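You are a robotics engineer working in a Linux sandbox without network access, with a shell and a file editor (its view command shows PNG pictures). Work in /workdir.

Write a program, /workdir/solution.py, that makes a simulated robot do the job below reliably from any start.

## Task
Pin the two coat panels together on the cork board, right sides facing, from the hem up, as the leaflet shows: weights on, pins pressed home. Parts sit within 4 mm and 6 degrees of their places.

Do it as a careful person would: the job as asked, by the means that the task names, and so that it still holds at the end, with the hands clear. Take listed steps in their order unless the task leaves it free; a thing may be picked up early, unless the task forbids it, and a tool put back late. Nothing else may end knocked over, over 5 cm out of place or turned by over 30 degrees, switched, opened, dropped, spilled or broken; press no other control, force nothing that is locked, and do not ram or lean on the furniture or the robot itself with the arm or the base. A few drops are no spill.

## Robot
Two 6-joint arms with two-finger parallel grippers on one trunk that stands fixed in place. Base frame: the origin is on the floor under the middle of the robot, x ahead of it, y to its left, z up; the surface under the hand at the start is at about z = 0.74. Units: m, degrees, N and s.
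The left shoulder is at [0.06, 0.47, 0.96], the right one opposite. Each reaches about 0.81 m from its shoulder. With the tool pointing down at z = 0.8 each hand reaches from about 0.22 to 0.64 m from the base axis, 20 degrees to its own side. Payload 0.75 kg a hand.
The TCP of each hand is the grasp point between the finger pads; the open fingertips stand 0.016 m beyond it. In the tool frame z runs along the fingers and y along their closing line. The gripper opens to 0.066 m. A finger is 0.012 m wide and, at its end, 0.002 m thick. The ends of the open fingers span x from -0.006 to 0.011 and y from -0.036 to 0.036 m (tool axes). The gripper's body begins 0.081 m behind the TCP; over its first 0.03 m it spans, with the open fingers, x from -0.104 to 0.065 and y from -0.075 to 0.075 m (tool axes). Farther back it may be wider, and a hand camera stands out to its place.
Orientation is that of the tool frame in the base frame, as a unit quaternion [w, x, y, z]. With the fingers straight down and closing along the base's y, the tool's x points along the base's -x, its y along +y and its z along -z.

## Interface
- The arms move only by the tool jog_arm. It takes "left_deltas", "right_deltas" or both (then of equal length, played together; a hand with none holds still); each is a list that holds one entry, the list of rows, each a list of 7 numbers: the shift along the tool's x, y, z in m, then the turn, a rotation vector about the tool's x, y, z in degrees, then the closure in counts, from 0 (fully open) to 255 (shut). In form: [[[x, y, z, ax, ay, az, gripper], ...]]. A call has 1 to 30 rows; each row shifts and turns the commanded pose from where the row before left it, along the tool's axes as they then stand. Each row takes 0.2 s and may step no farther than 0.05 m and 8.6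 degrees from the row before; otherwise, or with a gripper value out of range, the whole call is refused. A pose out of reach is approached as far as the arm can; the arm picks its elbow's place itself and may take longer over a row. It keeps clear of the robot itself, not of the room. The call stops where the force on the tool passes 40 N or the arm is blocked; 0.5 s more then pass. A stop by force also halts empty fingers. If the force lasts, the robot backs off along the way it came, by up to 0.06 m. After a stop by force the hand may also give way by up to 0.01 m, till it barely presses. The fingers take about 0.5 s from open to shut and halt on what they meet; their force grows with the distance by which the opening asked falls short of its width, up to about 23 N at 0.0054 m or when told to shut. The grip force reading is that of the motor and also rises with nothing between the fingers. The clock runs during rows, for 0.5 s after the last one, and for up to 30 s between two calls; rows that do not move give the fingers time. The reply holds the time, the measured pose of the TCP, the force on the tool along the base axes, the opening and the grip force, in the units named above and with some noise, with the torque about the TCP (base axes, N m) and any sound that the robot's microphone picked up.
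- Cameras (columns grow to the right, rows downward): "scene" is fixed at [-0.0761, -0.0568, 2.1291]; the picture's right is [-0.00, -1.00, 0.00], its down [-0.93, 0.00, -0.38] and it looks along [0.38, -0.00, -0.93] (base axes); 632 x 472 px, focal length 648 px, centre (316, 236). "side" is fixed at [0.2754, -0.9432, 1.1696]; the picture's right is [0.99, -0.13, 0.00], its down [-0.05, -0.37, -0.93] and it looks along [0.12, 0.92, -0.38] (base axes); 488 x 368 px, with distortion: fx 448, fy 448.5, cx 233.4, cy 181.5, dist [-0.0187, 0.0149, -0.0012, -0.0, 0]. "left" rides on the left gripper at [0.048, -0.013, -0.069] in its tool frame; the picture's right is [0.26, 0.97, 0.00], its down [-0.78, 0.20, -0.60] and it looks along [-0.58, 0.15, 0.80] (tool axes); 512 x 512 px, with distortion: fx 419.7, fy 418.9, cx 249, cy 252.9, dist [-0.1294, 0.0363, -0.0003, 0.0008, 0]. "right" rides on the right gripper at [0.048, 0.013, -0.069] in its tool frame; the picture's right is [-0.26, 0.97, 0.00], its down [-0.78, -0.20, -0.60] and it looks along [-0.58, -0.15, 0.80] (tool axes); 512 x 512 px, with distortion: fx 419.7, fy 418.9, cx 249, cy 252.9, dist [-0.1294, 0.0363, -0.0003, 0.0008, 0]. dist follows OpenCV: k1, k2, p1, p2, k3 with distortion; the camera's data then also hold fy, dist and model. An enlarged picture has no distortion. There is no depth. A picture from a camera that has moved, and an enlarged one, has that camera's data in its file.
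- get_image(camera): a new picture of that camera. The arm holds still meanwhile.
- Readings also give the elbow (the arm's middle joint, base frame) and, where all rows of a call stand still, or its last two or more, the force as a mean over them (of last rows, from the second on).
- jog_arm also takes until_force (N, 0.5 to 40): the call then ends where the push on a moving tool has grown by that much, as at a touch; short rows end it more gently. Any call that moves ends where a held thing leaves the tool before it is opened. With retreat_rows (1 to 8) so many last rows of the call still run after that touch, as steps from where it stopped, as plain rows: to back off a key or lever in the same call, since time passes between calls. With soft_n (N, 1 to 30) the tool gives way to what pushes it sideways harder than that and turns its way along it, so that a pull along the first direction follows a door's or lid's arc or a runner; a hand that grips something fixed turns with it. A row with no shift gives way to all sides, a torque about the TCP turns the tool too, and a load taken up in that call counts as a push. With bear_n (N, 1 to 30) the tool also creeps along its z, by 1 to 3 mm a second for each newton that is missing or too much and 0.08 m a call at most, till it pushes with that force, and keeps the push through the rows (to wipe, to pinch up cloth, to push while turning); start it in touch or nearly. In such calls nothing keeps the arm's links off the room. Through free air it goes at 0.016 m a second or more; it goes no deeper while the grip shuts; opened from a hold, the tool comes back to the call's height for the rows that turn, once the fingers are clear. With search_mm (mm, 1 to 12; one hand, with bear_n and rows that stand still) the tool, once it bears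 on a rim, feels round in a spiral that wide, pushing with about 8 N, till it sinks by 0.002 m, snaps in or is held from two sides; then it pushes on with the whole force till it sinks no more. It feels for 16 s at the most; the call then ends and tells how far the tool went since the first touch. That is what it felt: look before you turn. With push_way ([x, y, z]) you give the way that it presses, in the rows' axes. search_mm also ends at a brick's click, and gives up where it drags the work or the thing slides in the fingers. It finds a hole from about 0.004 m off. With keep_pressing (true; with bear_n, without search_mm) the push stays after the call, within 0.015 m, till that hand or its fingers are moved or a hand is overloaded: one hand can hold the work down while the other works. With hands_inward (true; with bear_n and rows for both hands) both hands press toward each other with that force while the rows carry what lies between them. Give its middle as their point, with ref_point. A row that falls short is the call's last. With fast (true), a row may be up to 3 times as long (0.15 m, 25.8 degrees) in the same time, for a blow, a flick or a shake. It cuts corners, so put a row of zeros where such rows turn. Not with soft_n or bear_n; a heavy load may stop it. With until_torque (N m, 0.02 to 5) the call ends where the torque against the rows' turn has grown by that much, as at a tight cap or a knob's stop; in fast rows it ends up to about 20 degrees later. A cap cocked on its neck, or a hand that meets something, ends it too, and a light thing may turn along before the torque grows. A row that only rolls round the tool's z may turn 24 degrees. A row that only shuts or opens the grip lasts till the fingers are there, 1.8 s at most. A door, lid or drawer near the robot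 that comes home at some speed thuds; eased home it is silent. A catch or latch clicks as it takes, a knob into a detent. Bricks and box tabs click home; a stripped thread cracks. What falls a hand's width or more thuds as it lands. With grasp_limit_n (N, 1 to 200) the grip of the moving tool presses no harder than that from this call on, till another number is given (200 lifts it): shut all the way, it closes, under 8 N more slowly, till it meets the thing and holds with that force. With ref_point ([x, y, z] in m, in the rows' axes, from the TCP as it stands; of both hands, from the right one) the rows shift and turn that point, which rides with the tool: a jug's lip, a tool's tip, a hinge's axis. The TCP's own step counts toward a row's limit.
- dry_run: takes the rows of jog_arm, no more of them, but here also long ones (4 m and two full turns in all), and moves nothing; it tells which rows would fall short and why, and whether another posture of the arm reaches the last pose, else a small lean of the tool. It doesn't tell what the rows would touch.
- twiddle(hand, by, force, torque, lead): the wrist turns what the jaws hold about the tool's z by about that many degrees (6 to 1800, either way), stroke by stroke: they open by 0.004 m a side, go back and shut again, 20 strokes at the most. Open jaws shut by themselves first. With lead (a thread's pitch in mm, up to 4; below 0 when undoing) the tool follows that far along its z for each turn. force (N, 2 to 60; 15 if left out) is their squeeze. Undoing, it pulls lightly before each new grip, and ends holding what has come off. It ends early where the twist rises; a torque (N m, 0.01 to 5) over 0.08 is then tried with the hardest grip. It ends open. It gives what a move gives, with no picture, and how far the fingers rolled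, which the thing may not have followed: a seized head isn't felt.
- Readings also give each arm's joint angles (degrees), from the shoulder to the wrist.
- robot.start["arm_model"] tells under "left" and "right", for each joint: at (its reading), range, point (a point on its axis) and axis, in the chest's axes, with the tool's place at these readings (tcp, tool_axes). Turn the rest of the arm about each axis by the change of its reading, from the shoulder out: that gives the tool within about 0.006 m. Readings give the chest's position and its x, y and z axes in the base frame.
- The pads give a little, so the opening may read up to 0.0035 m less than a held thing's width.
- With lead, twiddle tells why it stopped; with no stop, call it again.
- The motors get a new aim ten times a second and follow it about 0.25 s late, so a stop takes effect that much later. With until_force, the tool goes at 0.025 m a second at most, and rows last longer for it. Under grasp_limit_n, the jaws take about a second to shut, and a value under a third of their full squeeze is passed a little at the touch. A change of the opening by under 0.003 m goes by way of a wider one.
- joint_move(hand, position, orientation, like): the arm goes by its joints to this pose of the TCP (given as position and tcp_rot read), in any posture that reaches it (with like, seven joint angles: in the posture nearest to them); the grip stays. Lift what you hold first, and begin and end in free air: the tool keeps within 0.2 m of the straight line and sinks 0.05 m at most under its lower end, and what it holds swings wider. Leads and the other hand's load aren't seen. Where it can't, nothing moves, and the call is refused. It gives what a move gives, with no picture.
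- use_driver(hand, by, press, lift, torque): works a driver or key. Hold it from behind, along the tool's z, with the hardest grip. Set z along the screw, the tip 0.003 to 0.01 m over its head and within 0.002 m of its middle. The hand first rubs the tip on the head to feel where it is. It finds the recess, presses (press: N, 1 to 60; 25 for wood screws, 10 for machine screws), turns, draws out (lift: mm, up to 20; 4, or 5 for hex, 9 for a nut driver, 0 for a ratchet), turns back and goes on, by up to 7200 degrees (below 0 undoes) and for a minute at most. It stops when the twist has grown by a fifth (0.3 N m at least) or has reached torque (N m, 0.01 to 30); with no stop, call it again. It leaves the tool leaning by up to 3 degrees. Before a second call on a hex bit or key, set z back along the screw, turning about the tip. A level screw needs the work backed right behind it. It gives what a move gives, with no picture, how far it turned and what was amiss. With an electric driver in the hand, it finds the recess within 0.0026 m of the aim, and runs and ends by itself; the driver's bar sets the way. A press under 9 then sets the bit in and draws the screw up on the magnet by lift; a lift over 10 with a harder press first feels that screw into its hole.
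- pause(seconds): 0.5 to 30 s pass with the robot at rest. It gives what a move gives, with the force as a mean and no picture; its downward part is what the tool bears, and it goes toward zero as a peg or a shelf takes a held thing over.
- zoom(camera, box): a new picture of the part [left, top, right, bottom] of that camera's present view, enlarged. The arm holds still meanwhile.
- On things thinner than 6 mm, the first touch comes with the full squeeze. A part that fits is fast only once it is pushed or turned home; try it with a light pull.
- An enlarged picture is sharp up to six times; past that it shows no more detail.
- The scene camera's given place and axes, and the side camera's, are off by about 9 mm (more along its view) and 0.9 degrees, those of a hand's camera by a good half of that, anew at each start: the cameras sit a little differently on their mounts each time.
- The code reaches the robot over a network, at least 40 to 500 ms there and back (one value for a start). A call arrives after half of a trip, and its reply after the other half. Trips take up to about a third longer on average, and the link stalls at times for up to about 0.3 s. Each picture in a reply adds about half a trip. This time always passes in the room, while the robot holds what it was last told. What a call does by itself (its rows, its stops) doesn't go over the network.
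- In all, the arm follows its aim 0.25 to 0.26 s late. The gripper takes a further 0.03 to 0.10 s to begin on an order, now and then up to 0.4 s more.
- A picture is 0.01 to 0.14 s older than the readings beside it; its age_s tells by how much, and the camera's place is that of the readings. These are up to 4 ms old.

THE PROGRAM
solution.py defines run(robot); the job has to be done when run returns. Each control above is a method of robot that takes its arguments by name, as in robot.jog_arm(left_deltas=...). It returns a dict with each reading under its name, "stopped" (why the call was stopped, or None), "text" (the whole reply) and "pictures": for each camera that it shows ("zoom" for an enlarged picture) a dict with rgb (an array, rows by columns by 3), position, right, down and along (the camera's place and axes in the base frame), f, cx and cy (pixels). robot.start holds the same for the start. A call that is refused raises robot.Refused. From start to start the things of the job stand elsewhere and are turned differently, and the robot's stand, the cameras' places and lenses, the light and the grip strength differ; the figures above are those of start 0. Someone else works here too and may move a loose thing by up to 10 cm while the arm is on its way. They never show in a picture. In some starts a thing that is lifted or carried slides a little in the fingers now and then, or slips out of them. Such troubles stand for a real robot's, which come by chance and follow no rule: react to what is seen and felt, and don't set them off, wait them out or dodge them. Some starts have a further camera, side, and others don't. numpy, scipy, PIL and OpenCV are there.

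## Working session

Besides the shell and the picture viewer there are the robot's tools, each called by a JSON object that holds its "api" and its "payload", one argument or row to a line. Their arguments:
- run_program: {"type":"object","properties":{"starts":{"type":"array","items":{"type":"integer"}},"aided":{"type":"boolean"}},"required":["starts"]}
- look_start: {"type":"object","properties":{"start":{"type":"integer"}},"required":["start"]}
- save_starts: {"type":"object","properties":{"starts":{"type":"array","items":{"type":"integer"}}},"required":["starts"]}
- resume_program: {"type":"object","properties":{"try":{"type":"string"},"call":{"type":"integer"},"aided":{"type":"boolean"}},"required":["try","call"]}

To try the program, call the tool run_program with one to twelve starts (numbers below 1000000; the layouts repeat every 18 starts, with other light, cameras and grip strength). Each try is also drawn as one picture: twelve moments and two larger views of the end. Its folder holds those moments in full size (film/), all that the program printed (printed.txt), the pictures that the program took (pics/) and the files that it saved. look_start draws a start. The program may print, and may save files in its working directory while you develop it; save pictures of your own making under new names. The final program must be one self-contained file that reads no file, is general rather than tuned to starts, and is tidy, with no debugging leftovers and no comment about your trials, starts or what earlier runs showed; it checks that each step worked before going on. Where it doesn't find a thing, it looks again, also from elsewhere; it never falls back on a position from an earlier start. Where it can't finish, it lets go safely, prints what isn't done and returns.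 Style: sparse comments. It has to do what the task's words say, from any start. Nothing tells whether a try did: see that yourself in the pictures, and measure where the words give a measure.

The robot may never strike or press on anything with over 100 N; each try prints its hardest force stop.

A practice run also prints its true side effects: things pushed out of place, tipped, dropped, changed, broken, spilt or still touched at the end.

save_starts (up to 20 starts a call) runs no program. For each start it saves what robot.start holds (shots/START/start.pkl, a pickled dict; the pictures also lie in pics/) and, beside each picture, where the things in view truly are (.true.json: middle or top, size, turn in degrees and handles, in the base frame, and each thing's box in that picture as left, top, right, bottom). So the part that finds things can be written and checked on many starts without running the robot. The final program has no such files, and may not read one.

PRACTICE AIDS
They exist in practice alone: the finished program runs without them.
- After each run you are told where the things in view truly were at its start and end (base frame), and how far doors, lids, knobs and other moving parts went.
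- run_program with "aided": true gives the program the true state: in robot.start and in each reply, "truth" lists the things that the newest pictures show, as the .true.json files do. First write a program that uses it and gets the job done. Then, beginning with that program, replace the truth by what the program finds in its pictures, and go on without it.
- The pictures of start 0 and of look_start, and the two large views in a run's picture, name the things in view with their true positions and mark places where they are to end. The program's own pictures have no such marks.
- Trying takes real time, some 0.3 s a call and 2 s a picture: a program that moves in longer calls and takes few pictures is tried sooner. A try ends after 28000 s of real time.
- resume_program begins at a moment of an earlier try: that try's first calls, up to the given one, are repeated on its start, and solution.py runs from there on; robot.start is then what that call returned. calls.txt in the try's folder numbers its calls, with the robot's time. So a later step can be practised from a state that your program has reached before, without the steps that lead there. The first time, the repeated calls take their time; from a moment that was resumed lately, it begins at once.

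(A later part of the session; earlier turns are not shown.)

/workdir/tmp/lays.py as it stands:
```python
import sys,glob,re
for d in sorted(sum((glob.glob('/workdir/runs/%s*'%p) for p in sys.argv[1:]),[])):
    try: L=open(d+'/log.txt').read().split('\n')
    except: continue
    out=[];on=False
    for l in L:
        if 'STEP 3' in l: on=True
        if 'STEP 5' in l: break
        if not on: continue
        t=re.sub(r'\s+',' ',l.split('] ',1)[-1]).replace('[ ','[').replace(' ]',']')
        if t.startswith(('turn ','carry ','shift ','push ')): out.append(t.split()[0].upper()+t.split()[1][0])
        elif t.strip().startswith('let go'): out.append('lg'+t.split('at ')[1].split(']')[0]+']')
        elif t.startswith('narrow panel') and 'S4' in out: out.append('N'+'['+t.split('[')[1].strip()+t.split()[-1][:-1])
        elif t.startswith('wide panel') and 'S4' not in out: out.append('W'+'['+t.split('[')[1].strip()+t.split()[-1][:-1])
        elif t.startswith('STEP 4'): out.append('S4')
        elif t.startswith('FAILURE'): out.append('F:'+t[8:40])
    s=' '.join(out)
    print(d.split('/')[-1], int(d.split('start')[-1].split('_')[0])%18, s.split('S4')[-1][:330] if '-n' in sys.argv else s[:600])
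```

{"api": "run_program", "payload": {
  "starts": [123,110,118,113,116,119,122,109,111,124,125,117],
  "aided": true
}}

```text
start 123: the program ran to its end; ended at 1497 s after 723 calls; force stops 0; side effects: none; picture: runs/060_start123/film.png
truly, at the start (base frame, m): trial side panel middle [0.443, 0.126, 0.764], turned -90.0 degrees; trial front panel middle [0.443, -0.279, 0.764], turned 90.0 degrees; brass cloth weight middle [0.358, 0.28, 0.765], turned 141.0 degrees; brass cloth weight middle [0.54, 0.251, 0.765], turned 17.0 degrees; push pin middle [0.316, -0.347, 0.755], turned 59.0 degrees; push pin middle [0.355, -0.448, 0.768], turned -90.0 degrees; push pin middle [0.38, -0.403, 0.768], turned -90.0 degrees; push pin middle [0.422, -0.479, 0.755], turned 92.0 degrees; push pin middle [0.415, -0.355, 0.755], turned -40.0 degrees; push pin middle [0.455, -0.448, 0.768], turned -90.0 degrees; push pin middle [0.573, -0.405, 0.755], turned 66.0 degrees; push pin middle [0.565, -0.445, 0.755], turned -126.0 degrees; push pin middle [0.68, -0.36, 0.746], turned -1.0 degrees; pinning board middle [0.44, -0.09, 0.761], turned -90.0 degrees; seam kit board middle [0.44, -0.09, 0.752], turned -90.0 degrees
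truly, at the end (base frame, m): trial side panel middle [0.44, -0.09, 0.766], turned -90.0 degrees; trial front panel middle [0.44, -0.119, 0.768], turned -90.0 degrees; brass cloth weight middle [0.386, -0.075, 0.783], turned 117.0 degrees; brass cloth weight middle [0.324, -0.065, 0.783], turned -15.0 degrees; push pin middle [0.312, -0.142, 0.772], turned 145.0 degrees; push pin middle [0.401, -0.128, 0.773], turned 79.0 degrees; push pin middle [0.371, -0.133, 0.772], turned 109.0 degrees; push pin middle [0.52, -0.122, 0.772], turned 126.0 degrees; push pin middle [0.431, -0.123, 0.772], turned 167.0 degrees; push pin middle [0.342, -0.138, 0.772], turned -161.0 degrees; push pin middle [0.461, -0.119, 0.772], turned 135.0 degrees; push pin middle [0.49, -0.119, 0.772], turned 158.0 degrees; push pin middle [0.55, -0.118, 0.772], turned 74.0 degrees
Setback: the weight is not on its ring.
Setback: the right hand missed the red pin.

start 110: the program ran to its end; ended at 1805 s after 846 calls; force stops 0; side effects: none; picture: runs/060_start110/film.png
truly, at the start (base frame, m): trial side panel middle [0.443, 0.226, 0.764], turned -90.0 degrees; trial front panel middle [0.443, -0.179, 0.764], turned 90.0 degrees; brass cloth weight middle [0.277, 0.347, 0.765], turned -121.0 degrees; brass cloth weight middle [0.488, 0.335, 0.765], turned 14.0 degrees; push pin middle [0.265, -0.297, 0.754], turned -143.0 degrees; push pin middle [0.277, -0.396, 0.754], turned -15.0 degrees; push pin middle [0.345, -0.26, 0.754], turned 96.0 degrees; push pin middle [0.434, -0.401, 0.754], turned 159.0 degrees; push pin middle [0.426, -0.276, 0.754], turned -99.0 degrees; push pin middle [0.489, -0.388, 0.755], turned -17.0 degrees; push pin middle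 [0.481, -0.252, 0.754], turned 114.0 degrees; push pin middle [0.517, -0.381, 0.754], turned -147.0 degrees; push pin middle [0.564, -0.312, 0.754], turned -144.0 degrees; pinning board middle [0.44, 0.01, 0.761], turned -90.0 degrees; seam kit board middle [0.44, 0.01, 0.752], turned -90.0 degrees
truly, at the end (base frame, m): trial side panel middle [0.441, 0.009, 0.766], turned -90.0 degrees; trial front panel middle [0.441, -0.02, 0.768], turned -90.0 degrees; brass cloth weight middle [0.388, 0.025, 0.783], turned -143.0 degrees; brass cloth weight middle [0.324, 0.036, 0.783], turned -30.0 degrees; push pin middle [0.249, -0.285, 0.754], turned -100.0 degrees; push pin middle [0.491, -0.02, 0.772], turned 159.0 degrees; push pin middle [0.342, -0.038, 0.772], turned 134.0 degrees; push pin middle [0.401, -0.028, 0.773], turned 139.0 degrees; push pin middle [0.312, -0.042, 0.772], turned 171.0 degrees; push pin middle [0.372, -0.033, 0.772], turned 166.0 degrees; push pin middle [0.461, -0.02, 0.773], turned 138.0 degrees; push pin middle [0.52, -0.022, 0.773], turned 130.0 degrees; push pin middle [0.431, -0.023, 0.773], turned 166.0 degrees
Setback: the right hand missed the red pin.
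Setback: there is no way to get hold of a red pin.
Setback: there is no way to get hold of a red pin.
Setback: there is no way to get hold of a red pin.
Setback: there is no way to get hold of a red pin.
Setback: there is no way to get hold of a red pin.
Setback: there is no way to get hold of a red pin.
Setback: there is no way to get hold of a red pin.
Setback: there is no way to get hold of a red pin.
Setback: there is no way to get hold of a red pin.

start 118: the program ran to its end; ended at 1442 s after 691 calls; force stops 0; side effects: none; picture: runs/060_start118/film.png
truly, at the start (base frame, m): trial side panel middle [0.493, 0.176, 0.764], turned -90.0 degrees; trial front panel middle [0.493, -0.229, 0.764], turned 90.0 degrees; brass cloth weight middle [0.451, 0.377, 0.765], turned 78.0 degrees; brass cloth weight middle [0.575, 0.283, 0.765], turned -176.0 degrees; push pin middle [0.373, -0.312, 0.754], turned -102.0 degrees; push pin middle [0.316, -0.383, 0.754], turned -131.0 degrees; push pin middle [0.434, -0.332, 0.763], turned 180.0 degrees; push pin middle [0.405, -0.472, 0.754], turned 60.0 degrees; push pin middle [0.48, -0.353, 0.768], turned -90.0 degrees; push pin middle [0.492, -0.495, 0.754], turned -1.0 degrees; push pin middle [0.53, -0.353, 0.768], turned -90.0 degrees; push pin middle [0.521, -0.471, 0.755], turned -69.0 degrees; push pin middle [0.602, -0.324, 0.754], turned -108.0 degrees; pinning board middle [0.49, -0.04, 0.761], turned -90.0 degrees; seam kit board middle [0.49, -0.04, 0.752], turned -90.0 degrees
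truly, at the end (base frame, m): trial side panel middle [0.49, -0.044, 0.766], turned -90.0 degrees; trial front panel middle [0.49, -0.073, 0.768], turned -90.0 degrees; brass cloth weight middle [0.374, -0.02, 0.783], turned 36.0 degrees; brass cloth weight middle [0.436, -0.029, 0.783], turned -3.0 degrees; push pin middle [0.599, -0.071, 0.773], turned 168.0 degrees; push pin middle [0.451, -0.082, 0.772], turned 15.0 degrees; push pin middle [0.54, -0.073, 0.772], turned 132.0 degrees; push pin middle [0.391, -0.092, 0.773], turned 145.0 degrees; push pin middle [0.362, -0.096, 0.773], turned -61.0 degrees; push pin middle [0.57, -0.075, 0.772], turned 130.0 degrees; push pin middle [0.421, -0.087, 0.773], turned -51.0 degrees; push pin middle [0.51, -0.073, 0.772], turned 167.0 degrees; push pin middle [0.48, -0.077, 0.772], turned 165.0 degrees
Setback: the brass weight slipped.

start 113: the program ran to its end; ended at 3337 s after 1129 calls; force stops 0; side effects: none; picture: runs/060_start113/film.png
truly, at the start (base frame, m): trial side panel middle [0.543, 0.226, 0.764], turned -90.0 degrees; trial front panel middle [0.543, -0.179, 0.764], turned 90.0 degrees; brass cloth weight middle [0.451, 0.337, 0.765], turned 60.0 degrees; brass cloth weight middle [0.623, 0.464, 0.761], turned -56.0 degrees; push pin middle [0.463, -0.241, 0.754], turned 39.0 degrees; push pin middle [0.412, -0.386, 0.754], turned 172.0 degrees; push pin middle [0.493, -0.277, 0.754], turned -108.0 degrees; push pin middle [0.486, -0.386, 0.754], turned -23.0 degrees; push pin middle [0.53, -0.303, 0.768], turned -90.0 degrees; push pin middle [0.591, -0.405, 0.754], turned -34.0 degrees; push pin middle [0.634, -0.288, 0.769], turned 117.0 degrees; push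 pin middle [0.659, -0.407, 0.754], turned -26.0 degrees; push pin middle [0.667, -0.249, 0.754], turned -166.0 degrees; pinning board middle [0.54, 0.01, 0.761], turned -90.0 degrees; seam kit board middle [0.54, 0.01, 0.752], turned -90.0 degrees
truly, at the end (base frame, m): trial side panel middle [0.544, 0.01, 0.766], turned -90.0 degrees; trial front panel middle [0.544, -0.019, 0.768], turned -90.0 degrees; brass cloth weight middle [0.424, 0.035, 0.783], turned 33.0 degrees; brass cloth weight middle [0.487, 0.025, 0.783], turned -39.0 degrees; push pin middle [0.533, -0.023, 0.772], turned 138.0 degrees; push pin middle [0.623, -0.021, 0.773], turned 154.0 degrees; push pin middle [0.504, -0.028, 0.773], turned 167.0 degrees; push pin middle [0.414, -0.042, 0.772], turned -63.0 degrees; push pin middle [0.474, -0.033, 0.772], turned 168.0 degrees; push pin middle [0.563, -0.019, 0.772], turned -41.0 degrees; push pin middle [0.444, -0.037, 0.772], turned 169.0 degrees; push pin middle [0.767, -0.141, 0.746], turned -160.0 degrees
Setback: the brass weight is not where it was.
Setback: the white pin was stuck in the block.
Setback: the red pin is not where it was.
Setback: no red pin is in sight.
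Setback: no red pin is in sight.
Setback: no red pin is in sight.
Setback: no red pin is in sight.
Setback: no red pin is in sight.
Setback: no red pin is in sight.
Setback: no red pin is in sight.
Setback: no red pin is in sight.

start 116: the program ran to its end; ended at 1127 s after 496 calls; force stops 0; side effects: none; picture: runs/060_start116/film.png
truly, at the start (base frame, m): trial side panel middle [0.493, 0.226, 0.764], turned -90.0 degrees; trial front panel middle [0.493, -0.179, 0.764], turned 90.0 degrees; brass cloth weight middle [0.401, 0.347, 0.765], turned 125.0 degrees; brass cloth weight middle [0.513, 0.385, 0.765], turned 86.0 degrees; push pin middle [0.333, -0.3, 0.754], turned -126.0 degrees; push pin middle [0.404, -0.428, 0.754], turned 109.0 degrees; push pin middle [0.405, -0.271, 0.754], turned -98.0 degrees; push pin middle [0.451, -0.449, 0.745], turned 141.0 degrees; push pin middle [0.446, -0.266, 0.754], turned -120.0 degrees; push pin middle [0.509, -0.42, 0.754], turned -126.0 degrees; push pin middle [0.509, -0.26, 0.755], turned -169.0 degrees; push pin middle [0.545, -0.41, 0.754], turned 146.0 degrees; push pin middle [0.634, -0.278, 0.754], turned -39.0 degrees; pinning board middle [0.49, 0.01, 0.761], turned -90.0 degrees; seam kit board middle [0.49, 0.01, 0.752], turned -90.0 degrees
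truly, at the end (base frame, m): trial side panel middle [0.493, 0.01, 0.766], turned -90.0 degrees; trial front panel middle [0.487, -0.188, 0.764], turned 91.0 degrees; brass cloth weight middle [0.401, 0.347, 0.765], turned 125.0 degrees; brass cloth weight middle [0.513, 0.385, 0.765], turned 86.0 degrees; push pin middle [0.333, -0.3, 0.754], turned -126.0 degrees; push pin middle [0.404, -0.428, 0.754], turned 109.0 degrees; push pin middle [0.405, -0.271, 0.754], turned -98.0 degrees; push pin middle [0.451, -0.449, 0.745], turned 141.0 degrees; push pin middle [0.446, -0.266, 0.754], turned -120.0 degrees; push pin middle [0.509, -0.42, 0.754], turned -126.0 degrees; push pin middle [0.509, -0.26, 0.755], turned -169.0 degrees; push pin middle [0.545, -0.41, 0.754], turned 146.0 degrees; push pin middle [0.634, -0.278, 0.754], turned -39.0 degrees
Setback: the narrow panel is not where it was.
Setback: the narrow panel is not where it was.
Setback: the narrow panel is not where it was.
Setback: the narrow panel is not where it was.
Setback: the narrow panel is not where it was.
Setback: the narrow panel is not where it was.
Setback: the narrow panel is not where it was.
Setback: the narrow panel is not where it was.
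Setback: the narrow panel is not where it was.

start 119: the program ran to its end; ended at 1358 s after 673 calls; force stops 0; side effects: none; picture: runs/060_start119/film.png
truly, at the start (base frame, m): trial side panel middle [0.543, 0.276, 0.764], turned -90.0 degrees; trial front panel middle [0.543, -0.129, 0.764], turned 90.0 degrees; brass cloth weight middle [0.43, 0.411, 0.765], turned -96.0 degrees; brass cloth weight middle [0.595, 0.515, 0.761], turned 50.0 degrees; push pin middle [0.368, -0.217, 0.754], turned -88.0 degrees; push pin middle [0.476, -0.348, 0.754], turned 131.0 degrees; push pin middle [0.456, -0.199, 0.754], turned -137.0 degrees; push pin middle [0.505, -0.298, 0.768], turned -90.0 degrees; push pin middle [0.496, -0.203, 0.754], turned -72.0 degrees; push pin middle [0.527, -0.325, 0.754], turned 63.0 degrees; push pin middle [0.592, -0.221, 0.754], turned 121.0 degrees; push pin middle [0.596, -0.361, 0.754], turned -176.0 degrees; push pin middle [0.675, -0.231, 0.754], turned -91.0 degrees; pinning board middle [0.54, 0.06, 0.761], turned -90.0 degrees; seam kit board middle [0.54, 0.06, 0.752], turned -90.0 degrees
truly, at the end (base frame, m): trial side panel middle [0.542, 0.064, 0.766], turned -89.0 degrees; trial front panel middle [0.543, 0.035, 0.768], turned -89.0 degrees; brass cloth weight middle [0.425, 0.087, 0.783], turned -133.0 degrees; brass cloth weight middle [0.488, 0.077, 0.783], turned -103.0 degrees; push pin middle [0.532, 0.03, 0.772], turned 168.0 degrees; push pin middle [0.503, 0.025, 0.772], turned 136.0 degrees; push pin middle [0.473, 0.02, 0.773], turned 165.0 degrees; push pin middle [0.443, 0.015, 0.772], turned -45.0 degrees; push pin middle [0.414, 0.01, 0.773], turned 157.0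 degrees; push pin middle [0.562, 0.034, 0.772], turned 106.0 degrees; push pin middle [0.592, 0.035, 0.773], turned 102.0 degrees; push pin middle [0.622, 0.032, 0.772], turned 158.0 degrees; push pin middle [0.651, 0.037, 0.772], turned 52.0 degrees
Setback: there is no way to set the white pin.

start 122: the program ran to its end; ended at 1528 s after 654 calls; force stops 0; side effects: none; picture: runs/060_start122/film.png
truly, at the start (base frame, m): trial side panel middle [0.443, 0.276, 0.764], turned -90.0 degrees; trial front panel middle [0.443, -0.129, 0.764], turned 90.0 degrees; brass cloth weight middle [0.388, 0.458, 0.765], turned 127.0 degrees; brass cloth weight middle [0.459, 0.457, 0.765], turned -79.0 degrees; push pin middle [0.293, -0.28, 0.754], turned 90.0 degrees; push pin middle [0.358, -0.366, 0.754], turned 18.0 degrees; push pin middle [0.38, -0.253, 0.768], turned -90.0 degrees; push pin middle [0.432, -0.34, 0.754], turned -6.0 degrees; push pin middle [0.418, -0.208, 0.754], turned 119.0 degrees; push pin middle [0.471, -0.325, 0.754], turned -58.0 degrees; push pin middle [0.477, -0.234, 0.768], turned -79.0 degrees; push pin middle [0.575, -0.335, 0.755], turned -30.0 degrees; push pin middle [0.515, -0.223, 0.754], turned 119.0 degrees; pinning board middle [0.44, 0.06, 0.761], turned -90.0 degrees; seam kit board middle [0.44, 0.06, 0.752], turned -90.0 degrees
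truly, at the end (base frame, m): trial side panel middle [0.443, 0.061, 0.766], turned -90.0 degrees; trial front panel middle [0.443, 0.032, 0.768], turned -90.0 degrees; brass cloth weight middle [0.389, 0.074, 0.783], turned 81.0 degrees; brass cloth weight middle [0.325, 0.084, 0.783], turned -73.0 degrees; push pin middle [0.434, 0.028, 0.772], turned -9.0 degrees; push pin middle [0.344, 0.013, 0.772], turned 138.0 degrees; push pin middle [0.374, 0.018, 0.772], turned 50.0 degrees; push pin middle [0.404, 0.023, 0.772], turned 174.0 degrees; push pin middle [0.315, 0.009, 0.772], turned 146.0 degrees; push pin middle [0.493, 0.032, 0.772], turned 160.0 degrees; push pin middle [0.523, 0.03, 0.772], turned -23.0 degrees; push pin middle [0.463, 0.032, 0.772], turned 170.0 degrees; push pin middle [0.553, 0.034, 0.772], turned 138.0 degrees
Setback: the brass weight is not where it was.
Setback: the brass weight slipped.
Setback: the right hand missed the white pin.

start 109: the program ran to its end; ended at 1496 s after 695 calls; force stops 0; side effects: none; picture: runs/060_start109/film.png
truly, at the start (base frame, m): trial side panel middle [0.543, 0.276, 0.764], turned -90.0 degrees; trial front panel middle [0.543, -0.129, 0.764], turned 90.0 degrees; brass cloth weight middle [0.504, 0.384, 0.765], turned 87.0 degrees; brass cloth weight middle [0.642, 0.473, 0.765], turned -106.0 degrees; push pin middle [0.407, -0.273, 0.768], turned 72.0 degrees; push pin middle [0.464, -0.363, 0.754], turned -92.0 degrees; push pin middle [0.48, -0.252, 0.768], turned -90.0 degrees; push pin middle [0.478, -0.334, 0.754], turned -19.0 degrees; push pin middle [0.53, -0.253, 0.768], turned -90.0 degrees; push pin middle [0.574, -0.368, 0.754], turned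 62.0 degrees; push pin middle [0.576, -0.281, 0.769], turned 73.0 degrees; push pin middle [0.655, -0.368, 0.754], turned 104.0 degrees; push pin middle [0.667, -0.263, 0.754], turned -91.0 degrees; pinning board middle [0.54, 0.06, 0.761], turned -90.0 degrees; seam kit board middle [0.54, 0.06, 0.752], turned -90.0 degrees
truly, at the end (base frame, m): trial side panel middle [0.542, 0.061, 0.766], turned -90.0 degrees; trial front panel middle [0.542, 0.032, 0.768], turned -90.0 degrees; brass cloth weight middle [0.425, 0.085, 0.783], turned 55.0 degrees; brass cloth weight middle [0.49, 0.076, 0.783], turned -21.0 degrees; push pin middle [0.532, 0.028, 0.772], turned -71.0 degrees; push pin middle [0.503, 0.023, 0.772], turned -165.0 degrees; push pin middle [0.443, 0.014, 0.772], turned -62.0 degrees; push pin middle [0.562, 0.032, 0.772], turned 167.0 degrees; push pin middle [0.413, 0.009, 0.772], turned -56.0 degrees; push pin middle [0.592, 0.032, 0.772], turned 139.0 degrees; push pin middle [0.473, 0.018, 0.773], turned -15.0 degrees; push pin middle [0.622, 0.03, 0.772], turned 20.0 degrees; push pin middle [0.651, 0.033, 0.772], turned -61.0 degrees
Setback: the weight is not on its ring.
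Setback: the white pin was stuck in the block.

start 111: the program ran to its end; ended at 1656 s after 724 calls; force stops 0; side effects: none; picture: runs/060_start111/film.png
truly, at the start (base frame, m): trial side panel middle [0.543, 0.226, 0.764], turned -90.0 degrees; trial front panel middle [0.543, -0.179, 0.764], turned 90.0 degrees; brass cloth weight middle [0.495, 0.41, 0.765], turned -112.0 degrees; brass cloth weight middle [0.568, 0.44, 0.765], turned 150.0 degrees; push pin middle [0.459, -0.273, 0.754], turned -109.0 degrees; push pin middle [0.455, -0.348, 0.768], turned -90.0 degrees; push pin middle [0.505, -0.252, 0.754], turned -113.0 degrees; push pin middle [0.526, -0.361, 0.768], turned -107.0 degrees; push pin middle [0.555, -0.266, 0.754], turned -137.0 degrees; push pin middle [0.555, -0.348, 0.768], turned -90.0 degrees; push pin middle [0.58, -0.303, 0.768], turned -90.0 degrees; push pin middle [0.678, -0.4, 0.754], turned -138.0 degrees; push pin middle [0.598, -0.248, 0.754], turned 92.0 degrees; pinning board middle [0.54, 0.01, 0.761], turned -90.0 degrees; seam kit board middle [0.54, 0.01, 0.752], turned -90.0 degrees
truly, at the end (base frame, m): trial side panel middle [0.541, 0.011, 0.766], turned -90.0 degrees; trial front panel middle [0.541, -0.018, 0.768], turned -90.0 degrees; brass cloth weight middle [0.423, 0.035, 0.783], turned -151.0 degrees; brass cloth weight middle [0.487, 0.026, 0.783], turned 107.0 degrees; push pin middle [0.53, -0.022, 0.772], turned 171.0 degrees; push pin middle [0.471, -0.032, 0.772], turned -165.0 degrees; push pin middle [0.501, -0.027, 0.772], turned 171.0 degrees; push pin middle [0.56, -0.018, 0.772], turned 169.0 degrees; push pin middle [0.411, -0.041, 0.773], turned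 153.0 degrees; push pin middle [0.441, -0.036, 0.772], turned -45.0 degrees; push pin middle [0.59, -0.018, 0.772], turned -167.0 degrees; push pin middle [0.62, -0.021, 0.772], turned 128.0 degrees; push pin middle [0.649, -0.017, 0.772], turned 100.0 degrees
Setback: the white pin is not where it was.
Setback: the white pin was stuck in the block.
Setback: the white pin was stuck in the block.
Setback: the white pin is not where it was.

start 124: the program ran to its end; ended at 1466 s after 660 calls; force stops 0; side effects: none; picture: runs/060_start124/film.png
truly, at the start (base frame, m): trial side panel middle [0.543, 0.226, 0.764], turned -90.0 degrees; trial front panel middle [0.543, -0.179, 0.764], turned 90.0 degrees; brass cloth weight middle [0.391, 0.38, 0.765], turned 33.0 degrees; brass cloth weight middle [0.585, 0.411, 0.765], turned -94.0 degrees; push pin middle [0.397, -0.247, 0.754], turned -129.0 degrees; push pin middle [0.394, -0.411, 0.754], turned -29.0 degrees; push pin middle [0.48, -0.303, 0.768], turned -90.0 degrees; push pin middle [0.456, -0.395, 0.754], turned 100.0 degrees; push pin middle [0.53, -0.303, 0.768], turned -90.0 degrees; push pin middle [0.566, -0.372, 0.754], turned -66.0 degrees; push pin middle [0.559, -0.298, 0.769], turned 116.0 degrees; push pin middle [0.593, -0.451, 0.745], turned -125.0 degrees; push pin middle [0.666, -0.333, 0.754], turned -173.0 degrees; pinning board middle [0.54, 0.01, 0.761], turned -90.0 degrees; seam kit board middle [0.54, 0.01, 0.752], turned -90.0 degrees
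truly, at the end (base frame, m): trial side panel middle [0.541, 0.009, 0.766], turned -90.0 degrees; trial front panel middle [0.541, -0.019, 0.768], turned -90.0 degrees; brass cloth weight middle [0.487, 0.024, 0.783], turned 5.0 degrees; brass cloth weight middle [0.424, 0.035, 0.783], turned -142.0 degrees; push pin middle [0.531, -0.023, 0.772], turned 171.0 degrees; push pin middle [0.561, -0.019, 0.772], turned 106.0 degrees; push pin middle [0.442, -0.037, 0.772], turned -54.0 degrees; push pin middle [0.471, -0.033, 0.773], turned 136.0 degrees; push pin middle [0.412, -0.042, 0.772], turned -60.0 degrees; push pin middle [0.62, -0.022, 0.772], turned 159.0 degrees; push pin middle [0.501, -0.028, 0.772], turned -13.0 degrees; push pin middle [0.59, -0.019, 0.773], turned 13.0 degrees; push pin middle [0.65, -0.018, 0.773], turned 129.0 degrees
Setback: the white pin was stuck in the block.

start 125: the program ran to its end; ended at 2975 s after 1250 calls; force stops 0; side effects: none; picture: runs/060_start125/film.png
truly, at the start (base frame, m): trial side panel middle [0.443, 0.276, 0.764], turned -90.0 degrees; trial front panel middle [0.443, -0.129, 0.764], turned 90.0 degrees; brass cloth weight middle [0.381, 0.512, 0.761], turned -91.0 degrees; brass cloth weight middle [0.518, 0.386, 0.765], turned 139.0 degrees; push pin middle [0.301, -0.239, 0.754], turned -26.0 degrees; push pin middle [0.363, -0.344, 0.754], turned -61.0 degrees; push pin middle [0.377, -0.219, 0.754], turned -16.0 degrees; push pin middle [0.45, -0.37, 0.754], turned -102.0 degrees; push pin middle [0.426, -0.273, 0.768], turned 17.0 degrees; push pin middle [0.497, -0.358, 0.754], turned -143.0 degrees; push pin middle [0.48, -0.253, 0.768], turned -90.0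 degrees; push pin middle [0.566, -0.363, 0.754], turned -37.0 degrees; push pin middle [0.584, -0.223, 0.754], turned 111.0 degrees; pinning board middle [0.44, 0.06, 0.761], turned -90.0 degrees; seam kit board middle [0.44, 0.06, 0.752], turned -90.0 degrees
truly, at the end (base frame, m): trial side panel middle [0.444, 0.062, 0.766], turned -90.0 degrees; trial front panel middle [0.444, 0.033, 0.768], turned -90.0 degrees; brass cloth weight middle [0.389, 0.078, 0.783], turned 124.0 degrees; brass cloth weight middle [0.326, 0.087, 0.783], turned 79.0 degrees; push pin middle [0.434, 0.029, 0.772], turned 138.0 degrees; push pin middle [0.494, 0.033, 0.773], turned 54.0 degrees; push pin middle [0.523, 0.031, 0.772], turned -177.0 degrees; push pin middle [0.464, 0.033, 0.772], turned 168.0 degrees; push pin middle [0.315, 0.01, 0.773], turned -93.0 degrees; push pin middle [0.375, 0.019, 0.773], turned 167.0 degrees; push pin middle [0.345, 0.015, 0.772], turned -51.0 degrees; push pin middle [0.404, 0.024, 0.772], turned 169.0 degrees; push pin middle [0.553, 0.035, 0.773], turned 136.0 degrees
Setback: the red pin was stuck in the block.
Setback: the pin does not go into its hole.
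Setback: the pin does not go into its hole.
Setback: the pin does not go into its hole.
Setback: the pin does not go into its hole.

start 117: the program ran to its end; ended at 1356 s after 594 calls; force stops 0; side effects: none; picture: runs/060_start117/film.png
truly, at the start (base frame, m): trial side panel middle [0.493, 0.226, 0.764], turned -90.0 degrees; trial front panel middle [0.493, -0.179, 0.764], turned 90.0 degrees; brass cloth weight middle [0.373, 0.416, 0.765], turned 146.0 degrees; brass cloth weight middle [0.55, 0.362, 0.765], turned 50.0 degrees; push pin middle [0.378, -0.254, 0.755], turned -143.0 degrees; push pin middle [0.304, -0.34, 0.745], turned 171.0 degrees; push pin middle [0.422, -0.241, 0.755], turned 131.0 degrees; push pin middle [0.465, -0.382, 0.755], turned -54.0 degrees; push pin middle [0.452, -0.27, 0.755], turned 61.0 degrees; push pin middle [0.505, -0.348, 0.768], turned -90.0 degrees; push pin middle [0.53, -0.303, 0.768], turned -90.0 degrees; push pin middle [0.536, -0.378, 0.755], turned 115.0 degrees; push pin middle [0.56, -0.259, 0.755], turned 78.0 degrees; pinning board middle [0.49, 0.01, 0.761], turned -90.0 degrees; seam kit board middle [0.49, 0.01, 0.752], turned -90.0 degrees
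truly, at the end (base frame, m): trial side panel middle [0.493, 0.011, 0.766], turned -90.0 degrees; trial front panel middle [0.493, -0.018, 0.768], turned -90.0 degrees; brass cloth weight middle [0.437, 0.026, 0.783], turned 98.0 degrees; brass cloth weight middle [0.373, 0.036, 0.783], turned -1.0 degrees; push pin middle [0.364, -0.04, 0.772], turned 67.0 degrees; push pin middle [0.572, -0.02, 0.772], turned -28.0 degrees; push pin middle [0.453, -0.027, 0.772], turned 136.0 degrees; push pin middle [0.512, -0.018, 0.772], turned 173.0 degrees; push pin middle [0.602, -0.016, 0.773], turned 136.0 degrees; push pin middle [0.423, -0.031, 0.772], turned -37.0 degrees; push pin middle [0.393, -0.036, 0.772], turned -43.0 degrees; push pin middle [0.542, -0.018, 0.773], turned 100.0 degrees; push pin middle [0.483, -0.021, 0.772], turned 144.0 degrees
Setback: the brass weight slipped.
```

```bash
cd /workdir; for d in runs/060_*; do echo -n "$(basename $d) "; grep STEP $d/log.txt | sed -E 's/^\[([0-9]+) ([0-9]+)\/([0-9]+)\] STEP ([0-9]+).*/\4:\1@\2/' | grep -E "^(2|5|7|16|19):" | xargs; tail -2 $d/log.txt | grep END; done; grep -h "\] flat" runs/060_*/log.txt | tr -s ' ' | sed -E 's/\[ /[/g; s/ \]/]/g' | awk -F'[' '{print substr($2,length($2)-10) $5 $6}' | paste - - ; grep -c BELIED runs/060_*/log.txt | xargs; python3 tmp/lays.py 060 -n | cut -c1-220
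```

```text
060_start109 2:53@313 5:136@579 7:201@918 16:609@3765 19:672@4150
[677 4160/487] END True snaps 9
060_start110 2:56@361 5:256@963 7:291@1086 16:825@4625
[830 4629/1053] END False snaps 8
060_start111 2:55@310 5:148@663 7:183@821 16:697@4476 19:711@4531
[715 4552/563] END True snaps 9
060_start113 2:52@375 5:217@897 7:285@1308 16:1116@7096
[1120 7100/2385] END False snaps 8
060_start116 2:89@428 5:466@2210
[478 2240/438] END False snaps 0
060_start117 2:57@383 5:149@677 7:209@1004 16:565@3540 19:581@3614
[583 3638/388] END True snaps 9
060_start118 2:56@363 5:222@1009 7:319@1647 16:654@3643 19:670@3736
[674 3761/474] END True snaps 9
060_start119 2:54@381 5:146@647 7:181@794 16:626@3880 19:658@4138
[664 4148/419] END True snaps 9
060_start122 2:55@382 5:161@701 7:246@1148 16:620@3937 19:638@4062
[643 4084/482] END True snaps 9
060_start123 2:57@375 5:191@797 7:260@1145 16:686@3574 19:705@3645
[709 3668/496] END True snaps 9
060_start124 2:57@362 5:190@830 7:224@933 16:630@3417 19:647@3496
[651 3524/390] END True snaps 9
060_start125 2:59@361 5:155@649 7:194@838 16:1174@6528 19:1193@6600
[1197 6624/816] END True snaps 9
flat 0.851 -0.12 0.02 0.16 0.29 0.41] 0.04 0.76 -0.65]	flat 0.963 -0.13 -0.07 -0.03 0.07 0.18] 0.03 0.76 -0.65]
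flat 0.928 0.02 0.04 0.07 0.09 0.1] 0.15 -0.78 -0.61]	flat 0.931 -0.39 -0.35 -0.32 -0.2 -0.04] 0.15 -0.78 -0.61]
flat 0.782 0.24 0.21 0.19 0.16 0.14] 0.02 -0.76 -0.65]	 flat 0.96 0.06 -0.01 -0.1 -0.09 -0.04] 0.02 -0.76 -0.65]
flat 0.974 0.04 0.05 0.05 0.06 0.07] 0.05 -0.76 -0.65]	flat 0.937 -0.13 -0.14 -0.18 -0.11 -0.01] 0.04 -0.76 -0.65]
 flat 0.94 0.12 0.09 0.07 0.04 0.] 0.2 -0.77 -0.61]	flat 0.842 0.16 0.14 0.12 0.1 0.08] 0.02 -0.76 -0.65]
flat 0.964 0.02 -0.07 -0.17 -0.15 -0.1] 0.02 -0.76 -0.65]	 flat 0.99 0.1 0.13 0.16 0.18 0.19] 0.15 -0.78 -0.61]
flat 0.939 -0.13 -0.09 -0.06 0.06 0.21] 0.15 -0.78 -0.61]	flat 0.916 -0.08 0.02 0.12 0.21 0.3] 0.05 0.76 -0.65]
flat 0.978 -0.29 -0.25 -0.22 -0.15 -0.06] 0.05 0.76 -0.65]	flat 0.974 -0.13 -0.04 0.05 0.11 0.17] 0.18 0.78 -0.6]
flat 0.951 -0.06 -0.04 -0.03 0. 0.05] 0.18 0.78 -0.6]	flat 0.934 0.14 0.13 0.12 0.09 0.07] 0.09 -0.79 -0.61]
flat 0.958 -0.27 -0.29 -0.34 -0.26 -0.15] 0.09 -0.8 -0.6]	flat 0.835 0.09 0.09 0.1 0.1 0.11] 0.04 -0.76 -0.65]
flat 0.941 -0.27 -0.31 -0.37 -0.3 -0.19] 0.04 -0.75 -0.66]	flat 0.981 -0.17 -0.07 0.02 0.1 0.17] 0.15 0.78 -0.6]
flat 0.971 0.11 0.09 0.07 0.1 0.16] 0.15 0.78 -0.61]	
runs/060_start109/log.txt:0 runs/060_start110/log.txt:0 runs/060_start111/log.txt:0 runs/060_start113/log.txt:0 runs/060_start116/log.txt:8 runs/060_start117/log.txt:0 runs/060_start118/log.txt:0 runs/060_start119/log.txt:2 runs/060_start122/log.txt:0 runs/060_start123/log.txt:0 runs/060_start124/log.txt:1 runs/060_start125/log.txt:0
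060_start109 1  TURNr lg[0.7 -0.3 1.7] N[0.4 1.2 0.]0.1 PUSHl N[0.3 -0.3 0.]0.
060_start110 2  TURNr lg[-1. -0.8 0.9] N[-0.2 2.9 0.]0. PUSHr N[-0.1 -0.3 0.]0. PUSHl N[-0.2 -0.2 -0.]0.1 PUSHl N[-0.3 -0.3 -0.]0.1 SHIFTr lg[-0.9 -0.5 0.8] N[0.3 0.6 0.8]0.1 PUSHl N[0.3 2. -0.]0.6 PUSHl N[0.2 2.1 -0.]0.
060_start111 3  TURNr lg[-0.3 3. 0.7] N[-0.6 6.6 0.]0.2 PUSHl N[0.4 0.7 0.]-0.3 PUSHl N[0.4 -0.3 -0.]0.
060_start113 5  TURNr lg[0.9 0.6 1.8] N[0.5 2.8 0.]0.5 PUSHl N[1.6 0.2 0.]-0.5 SHIFTr lg[-1. -1. 1.4] N[0.7 0.9 -0.]-0.8 PUSHr N[1.3 -0.4 0.]-0. PUSHl N[1.4 -0.4 0.]-0.1 SHIFTr lg[-1.3 -0.4 1.5] N[0.2 1.8 -0.]-0.5 SHIFTr
060_start116 8  TURNr F:the narrow panel is not where it N[-114.3 27. 5.]-1.2 N[0.3 -215.6 -4.]-0. TURNr F:the narrow panel is not where it N[-114.6 30.4 5.]-0.9 N[0.8 -216.8 -4.]-0. TURNr F:the narrow panel is not where
060_start117 9  TURNr lg[0.7 2.4 1.1] N[-0.1 8.6 0.]0.4 PUSHl N[0.1 0.3 0.]0.2 PUSHl N[0.2 -0. -0.]0.2
060_start118 10  TURNr lg[0.3 0.9 3.1] N[-0.3 10. 0.]0.1 PUSHr N[0.3 -0.7 0.]0.1 N[0.2 8. 0.]0.1 PUSHr N[0.4 4.6 0.]0.1 PUSHr N[0.2 -0.4 0.]0.1
060_start119 11  TURNr lg[-0.5 0. 2.6] N[-0. 2.9 0.]0.1 PUSHl N[-0.1 -0.3 0.]0.1 PUSHl N[-0.3 -0.3 -0.]0.
060_start122 14  TURNr lg[-0.8 -0.7 0.2] N[-0.2 2.7 0.]-0.1 PUSHl N[0.8 -0.3 0.]-0. PUSHl N[-0.3 0.1 0.]0.
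060_start123 15  TURNr lg[-2. -2. 1.4] N[-0.1 42.6 0.]0.2 CARRYr lg[-1.4 -1.9 -0.1] N[-0.1 2. 0.]-0.3 PUSHr N[-0. -0.3 -0.]0.1 PUSHr N[-0.2 -0.2 -0.]0.
060_start124 16  TURNr lg[0.2 1.9 3.] N[-0.4 13.3 0.]0.7 PUSHl N[0.5 1.5 0.]-0.8 PUSHr N[0.3 -0.3 -0.]0.1 PUSHl N[0. -0.1 -0.]0.1 PUSHl N[-0.2 -0.3 -0.]0.1 PUSHl N[-0.3 -0.3 -0.]0.1 PUSHl N[-0.3 -0.3 -0.]0.1
060_start125 17  TURNr lg[1. 1. 0.4] N[0.7 4.8 0.]0.4 PUSHl N[0.6 -0.4 0.]0.
```

```bash
cd /workdir && awk '/STEP 4/{on=1} on' runs/060_start116/log.txt | grep -E "turn |miss|glance|FAILURE|narrow panel [01]" | tr -s ' ' | sed -E 's/^\[([0-9]+) [0-9\/]+\]/\1/; s/\[ /[/g; s/ \]/]/g' | cut -c1-150 | head -40; ls runs/060_start116/k*.png | xargs -n1 basename | xargs
```

```text
131 cheapest turn the narrow panel over 1.981
131 turn right [-1.3 -22.6 -10.2] [-30.4 -1.3 -172.6] [-47.8 -27.6 11.3] [-175.9 -9.7 -31.] [-111.8 -1.2 211.1] [-90. -0. -0.]
136 glance 0.994 [-2.1 -3.1 -0.7] [-0.1 0.1 -0.1]
137 r miss [-0.1 -0.2 -1.1] 0.2 F [1 0 -1] o 47.9
140 glance 0.97 [0.4 0.3 0.] [-0.1 0. -0.1]
145 glance 0.867 [0. 0.1 0.3] [0.5 -0. -0.]
147 glance 0.36 [-1.9 -3.8 0.1] [-1. 1.1 0.9]
147 FAILURE the narrow panel is not where it was 
172 narrow panel 0.861 [0.3 -215.6 -4.] [180. 0.2 -0.]
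172 cheapest turn the narrow panel over 1.981
172 turn right [-1.3 -22.6 -10.2] [-30.4 -1.3 -172.6] [-47.8 -27.6 11.3] [-175.9 -9.7 -31.] [-111.7 -1.2 211.1] [-90. -0. -0.]
176 glance 1.0 [-2.2 -3.1 -0.6] [-0.1 0.1 -0.1]
177 r miss [-0.8 -1.1 -1.1] 0.4 F [0 0 -2] o 47.9
180 glance 0.946 [0.5 1.3 0.] [-0.2 0.1 -0.1]
185 glance 0.849 [-0.1 0.1 0.2] [0.7 -0. 0.]
187 glance 0.322 [-1.2 -4.3 -2.2] [-1.1 2.2 0.7]
187 FAILURE the narrow panel is not where it was 
212 narrow panel 0.887 [0.8 -216.8 -4.] [180. 0.4 -0.]
212 cheapest turn the narrow panel over 1.981
212 turn right [-1.3 -22.6 -10.2] [-30.4 -1.3 -172.6] [-47.8 -27.6 11.3] [-175.9 -9.7 -31.] [-111.7 -1.2 211.1] [-90. -0. -0.]
216 glance 1.0 [-2. -3.1 -0.6] [-0.1 0.1 -0.1]
217 r miss [-1. -1.2 0.1] 0.3 F [-3 -3 0] o 47.9
220 glance 0.964 [0.3 1.4 -0.3] [-0.1 0.1 0.]
225 glance 0.867 [0.1 0.1 0.3] [0.5 0. 0.]
227 glance 0.311 [-1.6 -2.8 0.1] [-1.2 1.2 1.3]
227 FAILURE the narrow panel is not where it was 
251 narrow panel 0.874 [-0.7 -216.4 -4.] [180. 0.4 -0.]
251 cheapest turn the narrow panel over 1.981
251 turn right [-1.3 -22.6 -10.2] [-30.4 -1.3 -172.6] [-47.8 -27.6 11.3] [-175.9 -9.7 -31.] [-111.7 -1.2 211.1] [-90. -0. -0.]
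255 glance 1.0 [-2.2 -3. -0.5] [-0.1 0.2 0.1]
256 r miss [0. -0.1 -0.5] 0.3 F [-3 -3 1] o 47.9
259 glance 0.957 [-0.3 0.2 -0.2] [-0. -0.1 0.1]
264 glance 0.854 [0. 0.1 0.2] [0.4 0. -0.]
266 glance 0.327 [-1.8 -4.8 -2.9] [-0.7 2.5 0.6]
266 FAILURE the narrow panel is not where it was 
291 narrow panel 0.932 [-3.5 -217.4 -4.] [180. 0.4 -0.]
291 cheapest turn the narrow panel over 1.982
291 turn right [-1.3 -22.6 -10.2] [-30.4 -1.3 -172.6] [-47.8 -27.6 11.3] [-175.9 -9.7 -31.] [-111.7 -1.3 211.1] [-90. -0. -0.]
295 glance 0.994 [-2. -2.5 -0.6] [-0.1 0.1 -0.1]
296 r miss [-1.1 -1.6 -0.6] 0.2 F [-4 -3 -2] o 47.5
k092_glance.png k096_glance.png k099_glance.png k136_glance.png k140_glance.png k145_glance.png k147_glance.png k176_glance.png k180_glance.png k185_glance.png k187_glance.png k216_glance.png k220_glance.png k225_glance.png k227_glance.png k255_glance.png k259_glance.png k264_glance.png k266_glance.png k295_glance.png k299_glance.png k304_glance.png k306_glance.png k335_glance.png k339_glance.png k344_glance.png k346_glance.png k374_glance.png k378_glance.png k383_glance.png k385_glance.png k414_glance.png k418_glance.png k423_glance.png k425_glance.png k454_glance.png k458_glance.png k463_glance.png k465_glance.png
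```

```bash
cd /workdir && grep -E "fix|board|MAT|mat |SLID" runs/060_start116/log.txt | tr -s ' ' | sed -E 's/^\[([0-9]+) [0-9\/]+\]/\1/; s/\[ /[/g; s/ \]/]/g' | cut -c1-150 | head -44; ./K 060_start116 136 147 4 0.8
```

```text
15 mat 357 377 [11.8 -18.1 7.4] [-0.9 -0.6 0.]
15 MAT [491.74 3.94] 0.361
15 board 0.989 [0. -0.1 16.] [0. -0. -0.]
17 fix left [-51. 49. 50. -0. 81. -1.] 108 22 130 doubt 44.0 surprise [-12.4 3.6 -1.8] [-1.8 1.1 -3.3]
19 fix left [-42. 36. 86. -4. 20. -138.] 77 21 98 doubt 18.8 surprise [5.3 -2.7 -1.6] [0.2 -0.7 -0.]
21 fix left [-24. 61. 29. -36. 106. 73.] 97 0 97 doubt 4.4 surprise [0.8 -2. -1.9] [0.2 -0.1 0.2]
23 fix left [-27. 16. 109. -49. 49. 62.] 76 14 90 doubt 1.3 surprise [0. -2.1 -0.3] [-0.1 0.1 -0.1]
25 fix left [-61. 41. 63. 29. 64. -73.] 98 22 120 doubt 0.4 surprise [0.1 -1. 0.] [-0.1 -0.2 -0.1]
27 fix left [16. 45. 63. -33. 92. 86.] 0 65 65 doubt 0.7 surprise [-0.5 1.5 1.2] [-0.1 -0. -0.]
29 fix left [-9. 37. 76. -14. 87. -122.] 0 52 52 doubt 0.4 surprise [0.4 -0.3 -0.5] [-0.2 0. -0.]
31 fix left [14. 10. 123. -53. 47. 73.] 0 59 58 doubt 0.4 surprise [-0.7 -0.5 -0.4] [-0. 0.1 -0.]
33 fix left [-56. 45. 66. 41. 55. 63.] 109 27 136 doubt 0.3 surprise [-0.3 0.1 0.1] [-0.1 -0. 0.]
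36 board 0.99 [0. -0.2 16.] [0. -0. -0.]
38 fix right [52. 51. 46. -0. 84. 1.] 97 21 118 doubt 44.0 surprise [6.8 -5.2 10.6] [-4.1 1.3 -2.]
40 fix right [43. 37. 84. 4. 20. 138.] 70 24 94 doubt 18.8 surprise [-0.7 5.9 2.6] [0. 0.4 -0.3]
42 fix right [25. 67. 20. 37. 109. -71.] 113 0 113 doubt 4.4 surprise [10.2 30.1 -12.] [-1.6 -1.9 -8.2]
46 fix right [24. 29. 88. 44. 52. -51.] 83 13 96 doubt 1.9 surprise [4. -2.6 -1.3] [-1.1 -0.6 -1.]
48 fix right [50. 18. 106. -17. 18. 59.] 8 0 6 doubt 0.6 surprise [12.6 10.5 3.3] [2.1 -1.5 -0.9]
50 fix right [38. 68. 22. 29. 97. 79.] 18 0 18 doubt 0.6 surprise [-2.8 3.9 -15.5] [0.5 3.7 0.4]
52 fix right [-14. 46. 61. 33. 93. -85.] 0 12 8 doubt 0.9 surprise [-19.1 -4.3 5.7] [-1.2 3.1 1.2]
54 fix right [-9. 47. 54. 27. 91. -116.] 0 12 8 doubt 0.9 surprise [-11. -12.4 2.9] [-2.6 1.1 0.9]
56 fix right [-18. 25. 98. 30. 83. -101.] 0 10 10 doubt 0.9 surprise [-1.1 -2.1 -2.6] [0.1 0.2 0.3]
58 fix right [-2. 58. 36. 17. 120. -115.] 0 16 13 doubt 0.9 surprise [-4.3 -2. 5.2] [-0.1 0.2 0.3]
60 fix right [-11. 24. 96. 26. 77. -131.] 0 11 11 doubt 0.6 surprise [2.3 -0.2 -2.7] [0.3 0.1 0.3]
62 fix right [-4. 53. 47. 34. 98. -80.] 0 12 7 doubt 0.6 surprise [6.5 10. -12.6] [0.9 -1.1 0.1]
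64 fix right [-13. 11. 121. 53. 47. -71.] 0 22 22 doubt 0.6 surprise [-1.4 3.1 -4.7] [0.5 -0.2 -0.3]
66 fix right [42. 19. 108. -26. 65. 35.] 0 33 33 doubt 0.6 surprise [-3.5 3.2 -0.7] [0.4 -0.3 0.1]
68 fix right [3. 49. 51. 14. 106. -152.] 0 14 9 doubt 0.5 surprise [-3.4 -9.3 1.7] [-1.7 -0.4 0.4]
70 fix right [2. 57. 36. 28. 99. -111.] 0 8 5 doubt 0.4 surprise [0.3 7.1 0.6] [0.9 -1.3 0.5]
72 fix right [10. 39. 73. 14. 88. 122.] 0 0 0 doubt 0.4 surprise [0. 0. 0.] [0. 0. 0.]
74 fix right [61. 45. 62. -32. 94. 161.] 0 16 9 doubt 0.4 surprise [10.1 18.7 -3.] [3. -2.7 0.6]
76 fix right [-0. 28. 93. 29. 49. -167.] 0 5 5 doubt 0.4 surprise [2. -4.8 -1.9] [-0.4 0.4 0.4]
78 fix right [15. 43. 65. -0. 72. 136.] 0 0 0 doubt 0.4 surprise [0. 0. 0.] [0. 0. 0.]
80 fix right [35. 53. 45. -15. 109. 149.] 0 9 7 doubt 0.4 surprise [15.9 7.9 15.3] [2.3 -2.3 -2.4]
82 fix right [37. 54. 42. -28. 95. 113.] 0 3 3 doubt 0.4 surprise [-9.7 -12.2 2.3] [-1.5 2.6 1.9]
84 fix right [51. 38. 75. -31. 91. 166.] 0 10 5 doubt 0.4 surprise [8.2 16.9 3.2] [3.3 -3.2 0.]
86 fix right [-8. 16. 109. 38. 49. -92.] 0 27 27 doubt 0.4 surprise [-0. -0.5 -4.5] [0.5 0.3 0.2]
89 board 0.99 [0. -0.2 16.] [0. -0. -0.]
110 board 0.996 [-0.1 -0.1 16.] [0. -0. -0.]
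119 board 0.991 [-0.1 -0.2 16.] [0. -0. -0.]
127 board 0.987 [-0.1 -0.2 16.] [0. -0. -0.]
130 fix left [-30. 26. 93. -45. 55. 57.] 49 0 49 doubt 0.2 surprise [0.2 -0. -0.2] [-0. 0. -0.]
131 TRUTH side [3 0 14] 0/0 front [3 -189 12] 180/180 board [0. 0.] 0 s[246 72 121]/0
148 TRUTH side [3 0 14] 0/0 front [-105 6 247] -32/89 b[-89 337 13]/0 b[23 375 13]/0 p[-157 -310 2]/90 p[-86 -438 2]/90 p[-85 -281 2]/90 p[-39 -459 -7
```

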